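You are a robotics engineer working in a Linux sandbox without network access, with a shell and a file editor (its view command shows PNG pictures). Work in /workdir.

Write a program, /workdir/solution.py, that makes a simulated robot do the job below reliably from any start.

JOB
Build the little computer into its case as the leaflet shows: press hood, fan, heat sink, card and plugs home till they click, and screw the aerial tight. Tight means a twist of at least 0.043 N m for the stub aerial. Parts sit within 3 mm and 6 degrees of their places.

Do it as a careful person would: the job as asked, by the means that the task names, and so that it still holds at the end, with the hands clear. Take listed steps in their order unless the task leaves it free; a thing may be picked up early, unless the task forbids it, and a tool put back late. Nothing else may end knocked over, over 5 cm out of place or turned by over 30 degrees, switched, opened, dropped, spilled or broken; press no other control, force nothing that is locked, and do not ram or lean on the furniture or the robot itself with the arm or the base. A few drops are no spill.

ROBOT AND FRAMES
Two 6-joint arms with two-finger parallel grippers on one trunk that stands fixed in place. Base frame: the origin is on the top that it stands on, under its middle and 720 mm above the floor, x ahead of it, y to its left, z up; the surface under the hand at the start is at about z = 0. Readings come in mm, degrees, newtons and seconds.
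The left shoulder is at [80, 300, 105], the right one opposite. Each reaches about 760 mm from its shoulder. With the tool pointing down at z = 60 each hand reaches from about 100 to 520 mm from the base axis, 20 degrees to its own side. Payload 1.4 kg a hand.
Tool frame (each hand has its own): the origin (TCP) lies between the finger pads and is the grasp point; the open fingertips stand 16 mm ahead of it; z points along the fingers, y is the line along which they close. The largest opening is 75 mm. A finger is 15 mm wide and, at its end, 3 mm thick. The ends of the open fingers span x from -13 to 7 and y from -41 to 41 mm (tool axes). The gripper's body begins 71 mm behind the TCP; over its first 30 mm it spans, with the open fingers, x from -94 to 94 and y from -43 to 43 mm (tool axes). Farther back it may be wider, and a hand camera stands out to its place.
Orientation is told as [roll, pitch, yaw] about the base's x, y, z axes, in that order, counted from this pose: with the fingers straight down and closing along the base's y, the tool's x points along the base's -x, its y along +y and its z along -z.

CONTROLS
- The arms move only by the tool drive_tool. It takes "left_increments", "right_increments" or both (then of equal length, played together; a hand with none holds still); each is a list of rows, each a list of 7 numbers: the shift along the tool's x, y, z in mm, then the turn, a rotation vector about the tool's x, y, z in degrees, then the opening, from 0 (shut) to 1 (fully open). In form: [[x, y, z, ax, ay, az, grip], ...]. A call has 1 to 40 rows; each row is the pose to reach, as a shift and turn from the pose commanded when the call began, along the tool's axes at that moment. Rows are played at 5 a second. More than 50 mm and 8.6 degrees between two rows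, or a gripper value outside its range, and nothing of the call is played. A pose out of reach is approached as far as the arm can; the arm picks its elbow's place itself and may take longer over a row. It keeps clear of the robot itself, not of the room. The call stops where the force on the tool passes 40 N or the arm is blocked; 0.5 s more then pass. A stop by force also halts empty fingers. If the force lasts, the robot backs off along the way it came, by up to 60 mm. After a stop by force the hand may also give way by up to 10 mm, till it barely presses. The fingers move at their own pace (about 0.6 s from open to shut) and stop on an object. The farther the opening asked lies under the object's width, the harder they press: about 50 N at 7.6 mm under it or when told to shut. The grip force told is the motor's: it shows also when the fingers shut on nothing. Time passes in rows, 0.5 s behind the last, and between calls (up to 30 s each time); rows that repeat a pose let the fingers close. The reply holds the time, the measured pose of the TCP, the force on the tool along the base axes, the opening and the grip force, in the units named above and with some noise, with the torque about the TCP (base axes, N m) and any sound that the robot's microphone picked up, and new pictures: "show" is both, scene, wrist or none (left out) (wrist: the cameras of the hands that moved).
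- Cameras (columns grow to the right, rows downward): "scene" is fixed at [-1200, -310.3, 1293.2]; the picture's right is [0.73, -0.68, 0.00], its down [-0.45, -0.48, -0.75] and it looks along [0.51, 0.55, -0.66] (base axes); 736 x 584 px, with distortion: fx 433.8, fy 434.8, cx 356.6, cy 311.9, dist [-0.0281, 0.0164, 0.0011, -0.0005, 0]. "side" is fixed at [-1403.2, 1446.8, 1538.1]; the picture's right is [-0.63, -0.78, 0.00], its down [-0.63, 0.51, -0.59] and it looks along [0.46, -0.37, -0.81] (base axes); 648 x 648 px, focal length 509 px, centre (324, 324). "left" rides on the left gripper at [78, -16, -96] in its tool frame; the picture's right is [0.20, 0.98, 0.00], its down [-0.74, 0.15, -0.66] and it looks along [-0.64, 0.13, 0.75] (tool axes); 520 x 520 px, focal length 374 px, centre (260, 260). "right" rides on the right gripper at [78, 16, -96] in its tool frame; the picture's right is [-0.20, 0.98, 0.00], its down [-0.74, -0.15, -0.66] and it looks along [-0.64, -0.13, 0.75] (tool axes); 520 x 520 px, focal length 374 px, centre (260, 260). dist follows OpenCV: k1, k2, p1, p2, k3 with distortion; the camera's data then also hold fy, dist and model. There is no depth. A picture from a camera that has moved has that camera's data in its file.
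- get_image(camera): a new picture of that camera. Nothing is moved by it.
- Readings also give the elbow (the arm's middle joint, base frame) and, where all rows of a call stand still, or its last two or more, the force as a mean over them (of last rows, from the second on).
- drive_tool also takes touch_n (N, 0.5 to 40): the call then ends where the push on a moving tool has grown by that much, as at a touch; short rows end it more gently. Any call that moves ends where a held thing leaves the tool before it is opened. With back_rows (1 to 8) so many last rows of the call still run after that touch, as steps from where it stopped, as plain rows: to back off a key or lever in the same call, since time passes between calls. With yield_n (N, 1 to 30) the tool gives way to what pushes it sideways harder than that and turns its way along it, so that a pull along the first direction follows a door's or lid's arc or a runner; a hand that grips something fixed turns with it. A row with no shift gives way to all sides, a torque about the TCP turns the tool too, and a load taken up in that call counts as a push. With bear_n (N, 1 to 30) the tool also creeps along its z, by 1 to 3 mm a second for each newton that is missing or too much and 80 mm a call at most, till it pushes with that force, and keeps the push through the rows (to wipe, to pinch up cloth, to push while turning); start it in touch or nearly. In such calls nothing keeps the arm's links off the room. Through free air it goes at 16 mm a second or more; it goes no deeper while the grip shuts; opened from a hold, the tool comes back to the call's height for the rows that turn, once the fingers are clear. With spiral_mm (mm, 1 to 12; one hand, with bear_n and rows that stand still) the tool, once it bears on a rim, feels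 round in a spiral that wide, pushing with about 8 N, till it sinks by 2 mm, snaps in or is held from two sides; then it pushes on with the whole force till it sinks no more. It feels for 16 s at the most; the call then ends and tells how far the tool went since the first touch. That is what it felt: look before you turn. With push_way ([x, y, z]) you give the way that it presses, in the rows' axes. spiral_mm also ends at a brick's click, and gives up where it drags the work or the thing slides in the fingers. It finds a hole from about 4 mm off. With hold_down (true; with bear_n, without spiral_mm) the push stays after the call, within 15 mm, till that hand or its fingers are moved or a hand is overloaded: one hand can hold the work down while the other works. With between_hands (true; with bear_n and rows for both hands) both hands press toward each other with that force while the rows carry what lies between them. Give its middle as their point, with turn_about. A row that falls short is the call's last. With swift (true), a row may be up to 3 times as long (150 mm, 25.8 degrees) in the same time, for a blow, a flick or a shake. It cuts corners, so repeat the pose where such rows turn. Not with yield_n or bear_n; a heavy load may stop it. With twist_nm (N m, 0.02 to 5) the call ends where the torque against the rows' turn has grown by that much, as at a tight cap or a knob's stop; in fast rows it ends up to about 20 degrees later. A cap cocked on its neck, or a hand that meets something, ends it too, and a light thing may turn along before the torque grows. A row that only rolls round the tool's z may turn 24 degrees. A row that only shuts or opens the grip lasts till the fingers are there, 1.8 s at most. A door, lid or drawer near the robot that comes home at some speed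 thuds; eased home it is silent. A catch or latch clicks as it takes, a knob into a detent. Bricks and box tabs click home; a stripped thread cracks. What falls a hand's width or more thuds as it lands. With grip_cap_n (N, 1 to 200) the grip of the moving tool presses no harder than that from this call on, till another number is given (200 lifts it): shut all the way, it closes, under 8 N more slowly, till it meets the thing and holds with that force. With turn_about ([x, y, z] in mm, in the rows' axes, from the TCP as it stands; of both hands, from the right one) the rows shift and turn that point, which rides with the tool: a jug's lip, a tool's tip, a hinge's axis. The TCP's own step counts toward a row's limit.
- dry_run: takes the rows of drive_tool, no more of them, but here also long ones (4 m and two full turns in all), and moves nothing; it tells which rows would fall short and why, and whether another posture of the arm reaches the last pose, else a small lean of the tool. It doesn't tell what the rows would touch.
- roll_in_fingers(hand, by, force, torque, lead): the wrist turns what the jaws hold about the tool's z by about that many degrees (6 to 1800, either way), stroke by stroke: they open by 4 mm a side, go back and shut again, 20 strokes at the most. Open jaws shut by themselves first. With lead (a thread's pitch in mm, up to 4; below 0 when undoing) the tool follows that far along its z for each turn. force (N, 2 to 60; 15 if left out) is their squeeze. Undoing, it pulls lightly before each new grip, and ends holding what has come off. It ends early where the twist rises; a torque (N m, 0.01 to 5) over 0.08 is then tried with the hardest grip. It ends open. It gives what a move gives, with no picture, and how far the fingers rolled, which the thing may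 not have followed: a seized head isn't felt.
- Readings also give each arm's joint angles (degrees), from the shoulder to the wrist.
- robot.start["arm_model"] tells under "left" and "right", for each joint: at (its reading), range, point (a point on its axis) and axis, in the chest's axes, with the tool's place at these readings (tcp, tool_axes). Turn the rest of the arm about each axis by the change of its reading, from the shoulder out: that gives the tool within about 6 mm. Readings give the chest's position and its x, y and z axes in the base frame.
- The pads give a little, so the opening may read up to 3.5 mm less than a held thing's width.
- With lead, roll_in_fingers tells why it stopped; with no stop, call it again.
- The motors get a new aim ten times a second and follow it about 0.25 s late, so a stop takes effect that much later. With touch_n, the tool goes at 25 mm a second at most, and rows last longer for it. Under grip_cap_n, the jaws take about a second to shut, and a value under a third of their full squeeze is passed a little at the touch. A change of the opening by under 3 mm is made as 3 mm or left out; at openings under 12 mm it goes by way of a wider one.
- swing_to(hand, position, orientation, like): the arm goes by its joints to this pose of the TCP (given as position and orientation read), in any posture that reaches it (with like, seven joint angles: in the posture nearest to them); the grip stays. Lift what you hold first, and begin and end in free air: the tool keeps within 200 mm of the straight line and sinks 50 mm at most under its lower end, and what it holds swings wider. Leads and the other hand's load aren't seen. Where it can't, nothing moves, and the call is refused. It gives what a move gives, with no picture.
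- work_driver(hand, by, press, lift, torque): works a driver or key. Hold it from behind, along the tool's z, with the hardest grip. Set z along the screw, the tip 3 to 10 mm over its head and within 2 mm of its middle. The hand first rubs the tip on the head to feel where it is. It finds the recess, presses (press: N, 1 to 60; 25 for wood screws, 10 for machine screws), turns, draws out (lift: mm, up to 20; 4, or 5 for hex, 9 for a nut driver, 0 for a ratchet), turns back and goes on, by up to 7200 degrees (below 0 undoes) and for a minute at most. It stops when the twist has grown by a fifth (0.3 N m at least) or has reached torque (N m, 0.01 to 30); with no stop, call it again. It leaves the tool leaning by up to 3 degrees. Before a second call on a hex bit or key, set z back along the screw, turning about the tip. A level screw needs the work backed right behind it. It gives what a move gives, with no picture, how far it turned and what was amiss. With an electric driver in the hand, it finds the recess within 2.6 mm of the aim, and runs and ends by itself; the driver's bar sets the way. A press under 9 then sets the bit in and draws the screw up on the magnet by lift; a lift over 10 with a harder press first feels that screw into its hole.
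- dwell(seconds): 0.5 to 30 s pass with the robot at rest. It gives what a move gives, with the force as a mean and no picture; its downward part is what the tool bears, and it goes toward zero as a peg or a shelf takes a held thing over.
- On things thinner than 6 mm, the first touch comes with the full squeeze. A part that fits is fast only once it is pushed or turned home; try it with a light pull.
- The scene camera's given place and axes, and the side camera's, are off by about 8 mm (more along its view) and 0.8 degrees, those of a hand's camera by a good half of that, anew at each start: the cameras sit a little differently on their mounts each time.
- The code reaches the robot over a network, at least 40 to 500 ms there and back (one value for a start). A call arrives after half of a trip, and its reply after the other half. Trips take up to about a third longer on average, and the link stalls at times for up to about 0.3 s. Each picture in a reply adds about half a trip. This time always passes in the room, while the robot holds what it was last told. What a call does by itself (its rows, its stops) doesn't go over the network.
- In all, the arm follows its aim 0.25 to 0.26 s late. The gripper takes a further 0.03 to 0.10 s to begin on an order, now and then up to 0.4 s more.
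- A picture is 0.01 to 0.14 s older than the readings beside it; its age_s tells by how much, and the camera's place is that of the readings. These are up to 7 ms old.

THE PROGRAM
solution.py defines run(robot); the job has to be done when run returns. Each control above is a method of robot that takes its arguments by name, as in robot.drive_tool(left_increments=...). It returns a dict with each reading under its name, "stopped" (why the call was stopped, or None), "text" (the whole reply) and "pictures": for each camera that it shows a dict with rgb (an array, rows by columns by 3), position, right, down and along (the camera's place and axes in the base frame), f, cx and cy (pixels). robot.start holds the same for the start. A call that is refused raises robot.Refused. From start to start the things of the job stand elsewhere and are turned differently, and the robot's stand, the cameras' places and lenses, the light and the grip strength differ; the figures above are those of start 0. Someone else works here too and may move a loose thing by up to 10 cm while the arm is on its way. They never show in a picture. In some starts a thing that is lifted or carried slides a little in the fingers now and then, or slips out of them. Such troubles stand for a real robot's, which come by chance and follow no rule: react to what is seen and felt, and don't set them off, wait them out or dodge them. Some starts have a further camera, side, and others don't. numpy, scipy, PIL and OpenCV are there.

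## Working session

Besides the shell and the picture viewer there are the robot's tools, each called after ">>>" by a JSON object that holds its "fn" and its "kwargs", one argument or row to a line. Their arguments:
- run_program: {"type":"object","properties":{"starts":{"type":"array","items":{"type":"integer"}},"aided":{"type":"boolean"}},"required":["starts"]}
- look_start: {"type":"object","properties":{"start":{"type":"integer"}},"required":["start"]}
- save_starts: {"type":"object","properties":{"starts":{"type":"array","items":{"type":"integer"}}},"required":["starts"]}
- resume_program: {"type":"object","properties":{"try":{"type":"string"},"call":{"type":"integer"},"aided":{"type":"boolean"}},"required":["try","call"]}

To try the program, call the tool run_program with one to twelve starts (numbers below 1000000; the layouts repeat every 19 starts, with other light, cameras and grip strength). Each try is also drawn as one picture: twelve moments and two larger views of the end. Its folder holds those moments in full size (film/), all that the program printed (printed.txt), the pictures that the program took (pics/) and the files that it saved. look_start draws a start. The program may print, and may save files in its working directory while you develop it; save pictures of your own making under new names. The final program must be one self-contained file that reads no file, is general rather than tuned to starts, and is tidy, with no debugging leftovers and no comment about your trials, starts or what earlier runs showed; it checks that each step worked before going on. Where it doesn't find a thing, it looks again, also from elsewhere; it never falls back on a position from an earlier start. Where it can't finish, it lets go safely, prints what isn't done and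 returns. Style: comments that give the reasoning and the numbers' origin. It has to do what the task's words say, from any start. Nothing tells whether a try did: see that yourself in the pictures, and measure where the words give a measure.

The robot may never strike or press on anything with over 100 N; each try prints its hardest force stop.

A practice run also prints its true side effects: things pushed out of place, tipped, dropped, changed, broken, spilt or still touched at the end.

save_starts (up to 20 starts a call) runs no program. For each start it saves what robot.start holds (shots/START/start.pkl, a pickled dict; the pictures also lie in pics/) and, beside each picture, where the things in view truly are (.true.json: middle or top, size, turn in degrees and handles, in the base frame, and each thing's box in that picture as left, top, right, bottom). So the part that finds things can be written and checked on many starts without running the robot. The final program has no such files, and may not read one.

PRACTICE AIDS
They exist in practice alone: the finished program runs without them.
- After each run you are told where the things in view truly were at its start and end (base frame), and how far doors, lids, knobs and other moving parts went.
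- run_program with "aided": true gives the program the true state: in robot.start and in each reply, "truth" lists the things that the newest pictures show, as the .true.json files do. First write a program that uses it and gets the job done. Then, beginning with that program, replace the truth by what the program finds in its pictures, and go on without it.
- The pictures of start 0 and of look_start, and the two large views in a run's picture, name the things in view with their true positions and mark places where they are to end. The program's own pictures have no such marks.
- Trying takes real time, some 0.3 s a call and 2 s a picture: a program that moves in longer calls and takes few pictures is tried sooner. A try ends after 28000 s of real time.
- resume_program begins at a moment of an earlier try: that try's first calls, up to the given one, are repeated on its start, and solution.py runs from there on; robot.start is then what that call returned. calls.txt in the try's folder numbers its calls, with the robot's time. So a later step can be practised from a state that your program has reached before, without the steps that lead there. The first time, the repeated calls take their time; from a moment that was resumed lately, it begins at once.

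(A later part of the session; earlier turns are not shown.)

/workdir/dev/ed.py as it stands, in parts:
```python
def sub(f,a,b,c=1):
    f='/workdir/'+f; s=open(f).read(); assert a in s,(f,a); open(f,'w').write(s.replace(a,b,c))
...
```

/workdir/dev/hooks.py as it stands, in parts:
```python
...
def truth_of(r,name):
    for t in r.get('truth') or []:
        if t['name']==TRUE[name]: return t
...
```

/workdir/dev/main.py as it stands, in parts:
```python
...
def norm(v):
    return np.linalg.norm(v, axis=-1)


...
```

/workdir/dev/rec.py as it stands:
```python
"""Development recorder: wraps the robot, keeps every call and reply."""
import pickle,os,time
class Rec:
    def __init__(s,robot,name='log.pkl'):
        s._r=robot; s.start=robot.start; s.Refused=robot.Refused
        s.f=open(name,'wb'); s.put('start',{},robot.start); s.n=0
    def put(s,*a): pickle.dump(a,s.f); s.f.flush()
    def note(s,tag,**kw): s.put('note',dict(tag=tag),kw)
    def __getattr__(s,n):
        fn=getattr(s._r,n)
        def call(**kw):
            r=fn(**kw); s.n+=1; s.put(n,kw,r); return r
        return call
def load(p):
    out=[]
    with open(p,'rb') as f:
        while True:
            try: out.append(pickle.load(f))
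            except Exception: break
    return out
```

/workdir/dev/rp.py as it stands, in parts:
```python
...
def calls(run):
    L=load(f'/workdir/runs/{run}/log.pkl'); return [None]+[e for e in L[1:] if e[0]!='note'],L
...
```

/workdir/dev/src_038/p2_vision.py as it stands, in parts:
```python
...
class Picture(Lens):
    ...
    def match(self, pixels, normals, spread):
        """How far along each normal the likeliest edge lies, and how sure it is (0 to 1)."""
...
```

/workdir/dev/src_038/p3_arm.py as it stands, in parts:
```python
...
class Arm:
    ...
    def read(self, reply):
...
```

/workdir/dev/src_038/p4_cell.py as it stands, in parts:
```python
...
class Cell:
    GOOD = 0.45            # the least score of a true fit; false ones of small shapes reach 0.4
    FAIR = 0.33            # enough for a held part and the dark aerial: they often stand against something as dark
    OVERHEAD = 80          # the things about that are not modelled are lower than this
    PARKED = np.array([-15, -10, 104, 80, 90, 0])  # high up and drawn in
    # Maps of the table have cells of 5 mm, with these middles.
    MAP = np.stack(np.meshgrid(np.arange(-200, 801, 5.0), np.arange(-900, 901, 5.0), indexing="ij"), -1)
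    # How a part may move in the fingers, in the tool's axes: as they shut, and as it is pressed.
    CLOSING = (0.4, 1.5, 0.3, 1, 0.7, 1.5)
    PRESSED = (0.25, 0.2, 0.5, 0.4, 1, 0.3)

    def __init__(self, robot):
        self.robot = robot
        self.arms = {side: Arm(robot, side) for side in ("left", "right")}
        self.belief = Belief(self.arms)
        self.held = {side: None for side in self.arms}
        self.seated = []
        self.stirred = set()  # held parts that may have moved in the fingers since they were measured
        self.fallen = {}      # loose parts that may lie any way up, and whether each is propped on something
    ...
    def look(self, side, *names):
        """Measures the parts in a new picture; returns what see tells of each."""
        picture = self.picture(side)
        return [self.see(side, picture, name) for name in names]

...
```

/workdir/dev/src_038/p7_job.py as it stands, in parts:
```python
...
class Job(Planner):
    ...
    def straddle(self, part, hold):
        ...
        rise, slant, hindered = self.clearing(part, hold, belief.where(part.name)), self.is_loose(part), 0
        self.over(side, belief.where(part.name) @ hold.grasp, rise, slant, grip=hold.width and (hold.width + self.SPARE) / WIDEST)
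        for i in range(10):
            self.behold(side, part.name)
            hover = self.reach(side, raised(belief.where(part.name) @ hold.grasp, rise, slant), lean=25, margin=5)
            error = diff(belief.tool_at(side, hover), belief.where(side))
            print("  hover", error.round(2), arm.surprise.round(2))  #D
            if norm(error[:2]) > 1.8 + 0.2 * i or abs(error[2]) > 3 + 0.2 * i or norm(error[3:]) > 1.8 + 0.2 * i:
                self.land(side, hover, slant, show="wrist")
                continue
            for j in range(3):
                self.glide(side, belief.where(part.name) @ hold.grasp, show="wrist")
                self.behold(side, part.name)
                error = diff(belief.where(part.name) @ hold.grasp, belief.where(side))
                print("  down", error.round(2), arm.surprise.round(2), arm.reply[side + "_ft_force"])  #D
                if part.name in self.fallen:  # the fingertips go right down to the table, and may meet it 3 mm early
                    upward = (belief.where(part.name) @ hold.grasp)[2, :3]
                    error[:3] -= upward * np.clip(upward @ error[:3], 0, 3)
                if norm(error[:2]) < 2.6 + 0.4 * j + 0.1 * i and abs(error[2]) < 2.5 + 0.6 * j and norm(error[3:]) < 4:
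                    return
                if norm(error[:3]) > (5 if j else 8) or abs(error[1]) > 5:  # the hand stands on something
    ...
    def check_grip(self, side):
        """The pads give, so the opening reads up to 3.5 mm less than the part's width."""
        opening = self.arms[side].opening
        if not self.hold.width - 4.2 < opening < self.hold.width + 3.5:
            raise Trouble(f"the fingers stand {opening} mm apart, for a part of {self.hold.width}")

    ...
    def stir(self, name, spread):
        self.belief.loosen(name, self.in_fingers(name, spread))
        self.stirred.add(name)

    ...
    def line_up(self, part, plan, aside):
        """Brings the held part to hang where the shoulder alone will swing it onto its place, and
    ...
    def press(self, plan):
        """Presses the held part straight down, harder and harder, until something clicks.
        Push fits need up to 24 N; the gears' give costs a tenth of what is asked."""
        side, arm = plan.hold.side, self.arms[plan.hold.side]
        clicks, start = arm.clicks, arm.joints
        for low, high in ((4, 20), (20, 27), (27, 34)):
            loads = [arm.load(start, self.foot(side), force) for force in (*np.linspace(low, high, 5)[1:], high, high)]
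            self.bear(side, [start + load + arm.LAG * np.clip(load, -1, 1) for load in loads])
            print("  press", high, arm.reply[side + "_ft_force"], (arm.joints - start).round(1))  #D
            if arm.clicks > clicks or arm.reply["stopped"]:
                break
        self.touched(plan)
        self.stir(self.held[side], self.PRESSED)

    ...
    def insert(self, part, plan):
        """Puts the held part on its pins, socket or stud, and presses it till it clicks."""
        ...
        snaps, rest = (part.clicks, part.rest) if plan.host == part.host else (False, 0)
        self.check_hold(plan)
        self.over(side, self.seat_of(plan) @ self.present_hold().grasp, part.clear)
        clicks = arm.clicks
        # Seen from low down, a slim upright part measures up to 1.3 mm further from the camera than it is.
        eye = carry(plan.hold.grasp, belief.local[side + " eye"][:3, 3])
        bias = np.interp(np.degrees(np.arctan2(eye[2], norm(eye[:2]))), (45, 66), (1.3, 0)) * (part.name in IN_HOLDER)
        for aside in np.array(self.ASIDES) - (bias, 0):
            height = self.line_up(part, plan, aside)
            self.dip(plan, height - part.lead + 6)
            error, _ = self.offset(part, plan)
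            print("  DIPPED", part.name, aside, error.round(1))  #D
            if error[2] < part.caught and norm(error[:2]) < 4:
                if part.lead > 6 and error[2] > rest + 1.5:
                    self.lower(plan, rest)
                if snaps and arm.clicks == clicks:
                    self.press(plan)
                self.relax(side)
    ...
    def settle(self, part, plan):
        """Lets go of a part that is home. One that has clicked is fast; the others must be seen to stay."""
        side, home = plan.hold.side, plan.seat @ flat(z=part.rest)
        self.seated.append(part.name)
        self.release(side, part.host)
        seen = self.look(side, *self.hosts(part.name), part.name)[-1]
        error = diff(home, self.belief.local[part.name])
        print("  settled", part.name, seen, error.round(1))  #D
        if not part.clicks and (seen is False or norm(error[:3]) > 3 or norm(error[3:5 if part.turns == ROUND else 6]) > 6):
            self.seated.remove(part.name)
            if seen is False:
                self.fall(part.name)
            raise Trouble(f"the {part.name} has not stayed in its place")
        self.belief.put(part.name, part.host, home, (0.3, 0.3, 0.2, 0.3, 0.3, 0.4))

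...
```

```bash
cd /workdir; cat > dev/_t.py <<'E'
import re,glob,numpy as np,collections
num=lambda s: np.array([float(x) for x in s.split()])
rows=[]
for f in sorted(glob.glob('/workdir/runs/03[18]_*/verbose.txt'))+sorted(glob.glob('/workdir/runs/02[78]_*/verbose.txt')):
    L=open(f,errors='ignore').read().split('\n')
    cur=None
    for l in L:
        if l.startswith('PLAN'):
            w=l.split(); name=w[1] if w[1]!='heat' else 'heat sink'
            cur=dict(run=f.split('/')[3],name=name,plan=l,inn=[],dips=0,picked=False,lift=None); rows.append(cur)
        if cur is None: continue
        m=re.match(r'   see \d+ (.+?) (\d\.\d\d) px \d+ innov \[(.*?)\] own \[(.*?)\]',l)
        if m and m[1]==cur['name']:
            cur['lastsee']=(num(m[3]),num(m[4]),float(m[2]))
            if cur['picked'] and not cur['dips'] and not num(m[4]).any(): cur['inn'].append(num(m[3]))
        if l.startswith('  lifted'): cur['picked']=True; cur['lift']=cur.get('lastsee')
        if l.startswith('  DIPPED'): cur['dips']+=1
np.set_printoptions(precision=2,suppress=True,linewidth=200)
by=collections.defaultdict(list)
for r in rows:
    if r['dips'] and len(r['inn'])>1: by[r['name']].append(r)
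for n,rs in by.items():
    med=np.array([np.median(r['inn'],0) for r in rs]); d=np.array([r['dips'] for r in rs]); e=np.hypot(med[:,0],med[:,1])
    print(n,len(rs),'dips',np.bincount(d)[1:],'rms innov',np.sqrt((med**2).mean(0)))
    for lo,hi in ((0,.3),(.3,.6),(.6,1),(1,9)):
        k=(e>=lo)&(e<hi)
        if k.any(): print('    innov',lo,hi,k.sum(),'mean dips',d[k].mean().round(2))
    for r,m in zip(rs,med):
        if r['dips']>2: print('      ',r['run'],r['plan'],r['dips'],m, 'lift',r['lift'][0][:2],r['lift'][1][:2])
E
python dev/_t.py
```

```text
board 47 dips [42  1  3  0  0  1] rms innov [0.16 0.18 0.36 0.78 0.15 0.13]
    innov 0 0.3 39 mean dips 1.13
    innov 0.3 0.6 7 mean dips 1.71
    innov 0.6 1 1 mean dips 3.0
       038_start266 PLAN board left 16 0 base -0.8 3 [-0.09  0.12  0.45  1.38  0.6   0.3 ] lift [ 0.02 -0.09] [0. 0.]
       038_start275 PLAN board left 16 0 base -0.9 3 [ 0.09 -0.61 -1.36 -4.04 -0.19 -0.16] lift [-0.01  0.07] [0. 0.]
       038_start288 PLAN board right 16 0 base -0.9 6 [ 0.07 -0.37 -0.64 -2.62 -0.04  0.11] lift [0.07 0.15] [0. 0.]
       027_start209 PLAN board left 16 0 base -0.9 3 [ 0.01  0.1   0.09  0.02  0.15 -0.01] lift [-0.02 -0.02] [0. 0.]
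heat sink 46 dips [44  2] rms innov [0.23 0.3  0.52 0.46 0.34 0.24]
    innov 0 0.3 27 mean dips 1.04
    innov 0.3 0.6 14 mean dips 1.07
    innov 0.6 1 5 mean dips 1.0
card 46 dips [42  2  1  1] rms innov [0.35 0.34 0.53 0.55 0.32 0.32]
    innov 0 0.3 23 mean dips 1.17
    innov 0.3 0.6 14 mean dips 1.0
    innov 0.6 1 8 mean dips 1.0
    innov 1 9 1 mean dips 4.0
       031_start246 PLAN card right 4.7 0 board 0.0 4 [-1.62  0.47  0.15  0.22 -0.47 -0.38] lift [ 0.02 -0.08] [0. 0.]
       038_start274 PLAN card left 4.7 0 board 0.0 3 [ 0.14 -0.09 -0.04 -0.21 -0.1  -0.01] lift [0.41 0.13] [0. 0.]
hood 45 dips [42  2  0  0  0  0  0  0  0  0  0  1] rms innov [0.28 0.14 0.68 0.21 0.31 0.11]
    innov 0 0.3 38 mean dips 1.05
    innov 0.3 0.6 5 mean dips 3.2
    innov 0.6 1 1 mean dips 1.0
    innov 1 9 1 mean dips 1.0
       031_start243 PLAN hood right 58.7 0 base 0.0 12 [ 0.52 -0.02 -3.25 -0.13 -1.36 -0.53] lift [-0.06  0.02] [0. 0.]
fan 44 dips [38  4  1  1] rms innov [0.4  0.34 0.78 0.23 0.63 0.2 ]
    innov 0 0.3 17 mean dips 1.0
    innov 0.3 0.6 16 mean dips 1.06
    innov 0.6 1 9 mean dips 1.78
    innov 1 9 2 mean dips 1.5
       038_start268 PLAN fan right 34 0 hood -6.5 4 [ 0.03  0.65  0.85  0.22 -0.16  0.  ] lift [0.13 0.57] [0. 0.]
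       038_start271 PLAN fan right 34 0 hood -6.0 3 [-0.25 -0.89 -1.11  0.12  0.06  0.04] lift [-0.15 -0.91] [0. 0.]
aerial 48 dips [40  4  1  2  0  0  0  0  0  1] rms innov [0.56 0.47 0.67 0.52 0.38 1.74]
    innov 0 0.3 8 mean dips 1.12
    innov 0.3 0.6 14 mean dips 1.5
    innov 0.6 1 19 mean dips 1.63
    innov 1 9 7 mean dips 1.14
       031_start239 PLAN aerial right 10.8 0 board -0.1 4 [-0.46 -0.03  0.03 -0.2   0.49 -1.38] lift [-0.5  -0.27] [0. 0.]
       038_start272 PLAN aerial right 10.8 20 board -8.0 10 [ 0.22 -0.95  0.03 -1.03 -0.07 -1.06] lift [ 0.6  -0.75] [0. 0.]
       028_start215 PLAN aerial right 10.8 20 board -8.0 3 [ 0.33 -0.89 -0.2  -1.07 -0.44 -0.71] lift [ 0.77 -0.49] [0. 0.]
       028_start218 PLAN aerial right 10.8 0 board 0.0 4 [ 0.48 -0.35  1.17 -0.24  0.56  0.92] lift [ 0.49 -0.51] [0. 0.]
receiver 46 dips [41  2  0  0  1  0  0  1  0  0  0  0  0  1] rms innov [0.31 0.5  0.5  0.28 0.54 0.32]
    innov 0 0.3 14 mean dips 1.14
    innov 0.3 0.6 19 mean dips 2.26
    innov 0.6 1 10 mean dips 1.0
    innov 1 9 3 mean dips 1.0
       027_start203 PLAN receiver right 18 10 board -7.4 14 [-0.28  0.31 -0.83  0.11  0.28 -0.17] lift [-0.36  0.01] [0. 0.]
       027_start208 PLAN receiver right 18 0 board -1.5 5 [ 0.27 -0.5   0.59 -0.14 -0.43 -0.11] lift [ 0.14 -0.1 ] [0. 0.]
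       028_start220 PLAN receiver left 18 35 board -16.6 8 [ 0.25 -0.19  0.2   0.52 -0.36  0.09] lift [ 0.27 -0.04] [0. 0.]
stick 44 dips [38  1  0  3  0  0  1  0  0  1] rms innov [0.31 0.37 0.45 0.2  0.33 0.32]
    innov 0 0.3 15 mean dips 1.07
    innov 0.3 0.6 21 mean dips 1.43
    innov 0.6 1 7 mean dips 2.71
    innov 1 9 1 mean dips 4.0
       031_start236 PLAN stick left 18 20 board -8.1 4 [-0.06  1.29  1.55  0.3   0.46 -0.61] lift [0.01 0.62] [0. 0.]
       027_start204 PLAN stick right 18 10 board -5.6 10 [-0.14 -0.74  0.97  0.18 -0.18  0.03] lift [-0.1   0.33] [0. 0.]
       028_start215 PLAN stick right 18 20 board -8.1 4 [ 0.26 -0.17 -0.09 -0.02 -0.3   0.08] lift [-0.09 -0.22] [0. 0.]
       028_start217 PLAN stick left 18 20 board -8.1 4 [-0.59  0.45  0.78 -0.38  0.35 -0.06] lift [-0.19 -0.  ] [0. 0.]
       028_start221 PLAN stick right 18 0 board -8.6 7 [ 0.13  0.48 -0.62  0.06 -0.04  0.03] lift [0.14 0.42] [0. 0.]
```

```bash
cd /workdir; cat dev/rp.py; cat > dev/_t.py <<'E'
import sys; sys.path.insert(0,'/workdir/dev')
import re,numpy as np
from rp import *
import hooks
np.set_printoptions(precision=2,suppress=True,linewidth=200)
run='038_start272'
C=calls(run)
L=open(f'/workdir/runs/{run}/verbose.txt',errors='ignore').read().split('\n')
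n=None
for l in L:
    m=re.match(r'   see (\d+) ',l)
    if m: n=int(m[1])
    if l.startswith(('  DIPPED aerial','  settled aerial')):
        for k in range(n,n-4,-1):
            try: r=C[k][2]
            except Exception: continue
            if isinstance(r,dict) and r.get('truth'):
                print(n,k,l); print('    ',hooks.truth_of(r,'aerial')); print('    ',hooks.truth_of(r,'base')); break
E
python dev/_t.py 2>&1 | cut -c1-260 | head -50
```

```text
import sys,pickle,os; sys.path.insert(0,'/workdir/dev')
from viz import *; from rec import load
import main
def calls(run):
    L=load(f'/workdir/runs/{run}/log.pkl'); return [None]+[e for e in L[1:] if e[0]!='note'],L
def state(run,fn):
    job=Job.__new__(Job); job.__dict__.update(pickle.load(open(f'/workdir/runs/{run}/{fn}','rb'))); return job
def feed(job,side,rep):
    job.arms[side].read(rep); return job.picture(side)
```

```bash
cd /workdir; sed -i 's/^C=calls(run)/C=calls(run)[0]/' dev/_t.py; python dev/_t.py 2>&1 | cut -c1-260 | head -50
```

```text
414 414   DIPPED aerial [-1.19  0.  ] [-1.2 -0.2  6.7  0.   0.1 -0.2]
     {'name': 'stub aerial', 'centre': [311.0, 112.0, 79.0], 'size': [12.0, 12.0, 92.0], 'yaw': -145.0, 'tilt': 2, 'foot_top_z': [33.0, 125.0]}
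     {'name': 'case base', 'centre': [288.0, 92.0, 12.0], 'size': [150.0, 100.0, 23.0], 'yaw': 6.0, 'tilt': 0, 'foot_top_z': [0.0, 23.0]}
427 427   DIPPED aerial [-1.19  0.  ] [-1.   0.5  6.7 -0.1  0.1 -0.4]
     {'name': 'stub aerial', 'centre': [311.0, 111.0, 79.0], 'size': [12.0, 12.0, 92.0], 'yaw': -145.0, 'tilt': 2, 'foot_top_z': [33.0, 125.0]}
     {'name': 'case base', 'centre': [288.0, 92.0, 12.0], 'size': [150.0, 100.0, 23.0], 'yaw': 6.0, 'tilt': 0, 'foot_top_z': [0.0, 23.0]}
455 455   DIPPED aerial [-0.19  0.  ] [-1.6  0.1  6.6  0.1  0.4 -0.3]
     {'name': 'stub aerial', 'centre': [311.0, 112.0, 79.0], 'size': [12.0, 12.0, 92.0], 'yaw': -145.0, 'tilt': 2, 'foot_top_z': [33.0, 125.0]}
     {'name': 'case base', 'centre': [288.0, 92.0, 12.0], 'size': [150.0, 100.0, 23.0], 'yaw': 6.0, 'tilt': 0, 'foot_top_z': [0.0, 23.0]}
477 477   DIPPED aerial [-2.19  0.  ] [-3.  -0.6  6.5  0.3  0.  -0.1]
     {'name': 'stub aerial', 'centre': [312.0, 114.0, 79.0], 'size': [12.0, 12.0, 92.0], 'yaw': -145.0, 'tilt': 2, 'foot_top_z': [33.0, 125.0]}
     {'name': 'case base', 'centre': [288.0, 92.0, 12.0], 'size': [150.0, 100.0, 23.0], 'yaw': 6.0, 'tilt': 0, 'foot_top_z': [0.0, 23.0]}
508 508   DIPPED aerial [-1.19  0.9 ] [-0.9 -1.8  6.6 -0.1  0.1 -0.1]
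     {'name': 'stub aerial', 'centre': [310.0, 114.0, 79.0], 'size': [12.0, 12.0, 92.0], 'yaw': -145.0, 'tilt': 2, 'foot_top_z': [33.0, 125.0]}
     {'name': 'case base', 'centre': [288.0, 92.0, 12.0], 'size': [150.0, 100.0, 23.0], 'yaw': 6.0, 'tilt': 0, 'foot_top_z': [0.0, 23.0]}
539 539   DIPPED aerial [-1.19 -0.9 ] [-1.2  1.   6.6 -0.1  0.1 -0.2]
     {'name': 'stub aerial', 'centre': [312.0, 112.0, 79.0], 'size': [12.0, 12.0, 92.0], 'yaw': -146.0, 'tilt': 2, 'foot_top_z': [33.0, 125.0]}
     {'name': 'case base', 'centre': [288.0, 92.0, 12.0], 'size': [150.0, 100.0, 23.0], 'yaw': 6.0, 'tilt': 0, 'foot_top_z': [0.0, 23.0]}
561 561   DIPPED aerial [0.71 0.  ] [-0.3 -0.9  6.7 -0.   0.2 -0.1]
     {'name': 'stub aerial', 'centre': [310.0, 113.0, 79.0], 'size': [12.0, 12.0, 92.0], 'yaw': -146.0, 'tilt': 2, 'foot_top_z': [33.0, 125.0]}
     {'name': 'case base', 'centre': [288.0, 92.0, 12.0], 'size': [150.0, 100.0, 23.0], 'yaw': 6.0, 'tilt': 0, 'foot_top_z': [0.0, 23.0]}
586 586   DIPPED aerial [-3.09  0.  ] [-3.8 -0.6  6.4  0.1 -0.2 -0.2]
     {'name': 'stub aerial', 'centre': [313.0, 115.0, 79.0], 'size': [12.0, 12.0, 92.0], 'yaw': -146.0, 'tilt': 3, 'foot_top_z': [33.0, 125.0]}
     {'name': 'case base', 'centre': [288.0, 92.0, 12.0], 'size': [150.0, 100.0, 23.0], 'yaw': 6.0, 'tilt': 0, 'foot_top_z': [0.0, 23.0]}
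620 620   DIPPED aerial [-0.19  1.  ] [-0.5 -1.5  6.6  0.   0.1  0. ]
     {'name': 'stub aerial', 'centre': [310.0, 113.0, 79.0], 'size': [12.0, 12.0, 92.0], 'yaw': -146.0, 'tilt': 3, 'foot_top_z': [33.0, 125.0]}
     {'name': 'case base', 'centre': [288.0, 92.0, 12.0], 'size': [150.0, 100.0, 23.0], 'yaw': 6.0, 'tilt': 0, 'foot_top_z': [0.0, 23.0]}
651 651   DIPPED aerial [-2.19 -1.  ] [-3.2  1.5  1.5  0.4 -0.1 -0.3]
     {'name': 'stub aerial', 'centre': [314.0, 113.0, 74.0], 'size': [12.0, 12.0, 92.0], 'yaw': -148.0, 'tilt': 2, 'foot_top_z': [28.0, 120.0]}
     {'name': 'case base', 'centre': [288.0, 92.0, 12.0], 'size': [150.0, 100.0, 23.0], 'yaw': 6.0, 'tilt': 0, 'foot_top_z': [0.0, 23.0]}
656 656   settled aerial True [-1.9  0.7 -2.3 -0.2 -0.6 -0.4]
     {'name': 'stub aerial', 'centre': [312.0, 113.0, 74.0], 'size': [12.0, 12.0, 92.0], 'yaw': -148.0, 'tilt': 0, 'foot_top_z': [28.0, 120.0]}
     {'name': 'case base', 'centre': [288.0, 92.0, 12.0], 'size': [150.0, 100.0, 23.0], 'yaw': 6.0, 'tilt': 0, 'foot_top_z': [0.0, 23.0]}
701 701   DIPPED aerial [-0.25  0.  ] [ 0.5 -0.8  8.8 -0.6 -0.3  0.1]
     {'name': 'stub aerial', 'centre': [313.0, 114.0, 79.0], 'size': [12.0, 12.0, 92.0], 'yaw': 33.0, 'tilt': 1, 'foot_top_z': [33.0, 125.0]}
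     {'name': 'case base', 'centre': [288.0, 92.0, 12.0], 'size': [150.0, 100.0, 23.0], 'yaw': 6.0, 'tilt': 0, 'foot_top_z': [0.0, 23.0]}
717 717   DIPPED aerial [-0.25  0.  ] [-0.8 -0.2  4.   0.4  0.1  0. ]
     {'name': 'stub aerial', 'centre': [313.0, 113.0, 74.0], 'size': [12.0, 12.0, 92.0], 'yaw': 32.0, 'tilt': 1, 'foot_top_z': [28.0, 120.0]}
     {'name': 'case base', 'centre': [288.0, 92.0, 12.0], 'size': [150.0, 100.0, 23.0], 'yaw': 6.0, 'tilt': 0, 'foot_top_z': [0.0, 23.0]}
722 722   settled aerial True [-0.9 -0.4  1.4 -0.1 -0.   0.1]
     {'name': 'stub aerial', 'centre': [312.0, 113.0, 74.0], 'size': [12.0, 12.0, 92.0], 'yaw': 32.0, 'tilt': 0, 'foot_top_z': [28.0, 120.0]}
     {'name': 'case base', 'centre': [288.0, 92.0, 12.0], 'size': [150.0, 100.0, 23.0], 'yaw': 6.0, 'tilt': 0, 'foot_top_z': [0.0, 23.0]}
```

```bash
cd /workdir; cat > dev/_t.py <<'E'
import re,glob,numpy as np,collections
num=lambda s: np.array([float(x) for x in s.split()])
rows=[]
for f in sorted(glob.glob('/workdir/runs/03[18]_*/verbose.txt'))+sorted(glob.glob('/workdir/runs/02[78]_*/verbose.txt')):
    L=open(f,errors='ignore').read().split('\n')
    cur=None
    for l in L:
        if l.startswith('PLAN'):
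            w=l.split(); name=w[1] if w[1]!='heat' else 'heat sink'
            cur=dict(run=f.split('/')[3],name=name,plan=l,inn=[],dips=[],picked=False,lift=None,ok=False,since=[]); rows.append(cur)
        if cur is None: continue
        m=re.match(r'   see \d+ (.+?) (\d\.\d\d) px \d+ innov \[(.*?)\] own \[(.*?)\]',l)
        if m and m[1]==cur['name']:
            cur['lastsee']=(num(m[3]),num(m[4]),float(m[2]))
            if cur['picked'] and not cur['ok']:
                if num(m[4]).any(): cur['since']=[]
                else: cur['since'].append(num(m[3]))
        if l.startswith('  lifted'): cur['picked']=True; cur['lift']=cur.get('lastsee')
        m=re.match(r'  DIPPED .*?\[(.*?)\] \[(.*?)\]',l)
        if m: cur['dips'].append((num(m[1]),num(m[2]),list(cur['since'])))
        if l.startswith('  settled'): cur['ok']=True
np.set_printoptions(precision=2,suppress=True,linewidth=200)
by=collections.defaultdict(list)
for r in rows:
    if r['ok'] and r['dips'] and len(r['dips'][-1][2])>1: by[r['name']].append(r)
for n,rs in by.items():
    inn=np.array([np.median(r['dips'][-1][2],0)[:2] for r in rs]); off=np.array([r['dips'][-1][1][:2] for r in rs])
    lift=np.array([r['lift'][0][:2]*(not r['lift'][1].any()) for r in rs])
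    for tag,x in (('median',inn),('lift',lift)):
        print(n,len(rs),tag,'slope x,y',-(x*off).sum(0)/(x*x).sum(0),'all',round(-(x*off).sum()/(x*x).sum(),2),'rms off',np.sqrt((off**2).mean(0)),'rms inn',np.sqrt((x**2).mean(0)))
E
python dev/_t.py
```

```text
board 35 median slope x,y [-0.19 -0.16] all -0.18 rms off [0.39 0.39] rms inn [0.17 0.15]
board 35 lift slope x,y [ 0.25 -0.31] all 0.01 rms off [0.39 0.39] rms inn [0.12 0.1 ]
heat sink 35 median slope x,y [0.6  0.25] all 0.39 rms off [0.36 0.27] rms inn [0.23 0.28]
heat sink 35 lift slope x,y [0.7  0.04] all 0.34 rms off [0.36 0.27] rms inn [0.18 0.2 ]
card 35 median slope x,y [ 1.37 -0.57] all 0.38 rms off [0.48 0.34] rms inn [0.28 0.29]
card 35 lift slope x,y [ 0.45 -0.45] all 0.02 rms off [0.48 0.34] rms inn [0.27 0.26]
hood 34 median slope x,y [0.73 0.92] all 0.78 rms off [0.52 0.33] rms inn [0.29 0.16]
hood 34 lift slope x,y [-0.11  0.19] all -0.01 rms off [0.52 0.33] rms inn [0.1  0.07]
fan 34 median slope x,y [0.34 0.71] all 0.5 rms off [0.3  0.42] rms inn [0.42 0.37]
fan 34 lift slope x,y [0.34 0.81] all 0.56 rms off [0.3  0.42] rms inn [0.32 0.3 ]
aerial 35 median slope x,y [0.65 1.  ] all 0.8 rms off [0.8  0.61] rms inn [0.52 0.44]
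aerial 35 lift slope x,y [0.85 1.05] all 0.93 rms off [0.8  0.61] rms inn [0.52 0.41]
receiver 33 median slope x,y [0.23 0.84] all 0.66 rms off [0.43 0.91] rms inn [0.34 0.51]
receiver 33 lift slope x,y [-0.22  0.54] all 0.38 rms off [0.43 0.91] rms inn [0.23 0.46]
stick 34 median slope x,y [-0.11  2.53] all 1.53 rms off [0.48 1.36] rms inn [0.28 0.36]
stick 34 lift slope x,y [-0.19  0.67] all 0.59 rms off [0.48 1.36] rms inn [0.14 0.44]
```

```bash
cd /workdir/dev; cat > _e.py <<'E'
from ed import *
sub('src/p4_cell.py','''    # How a part may move in the fingers, in the tool's axes: as they shut, and as it is pressed.
    CLOSING = (0.4, 1.5, 0.3, 1, 0.7, 1.5)
    PRESSED = (0.25, 0.2, 0.5, 0.4, 1, 0.3)
''','''    # How a part may move in the fingers, in the tool's axes: as they shut, and as its load changes.
    CLOSING = (0.4, 1.5, 0.3, 1, 0.7, 1.5)
    LOADED = (0.3, 0.25, 0.5, 0.7, 1, 0.3)
''')
sub('src/p7_job.py','''show="wrist")
        self.check_grip(side)
        self.look(side, part.name)
        print("  lifted"''','''show="wrist")
        self.check_grip(side)
        self.stir(part.name, self.LOADED)
        self.look(side, part.name)
        print("  lifted"''')
sub('src/p7_job.py','self.stir(self.held[side], self.PRESSED)','self.stir(self.held[side], self.LOADED)')
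sub('src/p7_job.py','''            height = self.line_up(part, plan, aside)
''','''            self.stir(part.name, self.LOADED)
            height = self.line_up(part, plan, aside)
''')
sub('src/p7_job.py','''(seen is False or norm(error[:3]) > 3 or norm(''','''(seen is False or max(norm(error[:2]), error[2]) > 3 or norm(''')
E
python _e.py && python build.py dev; grep -n PRESSED ../src/* *.py | grep -v "^main.py\|^_e.py"; python -c "
print([(s,s%19) for s in (276,277,278,279,280,281,282,283,284,291,288,275)])"
```

```text
[(276, 10), (277, 11), (278, 12), (279, 13), (280, 14), (281, 15), (282, 16), (283, 17), (284, 18), (291, 6), (288, 3), (275, 9)]
```

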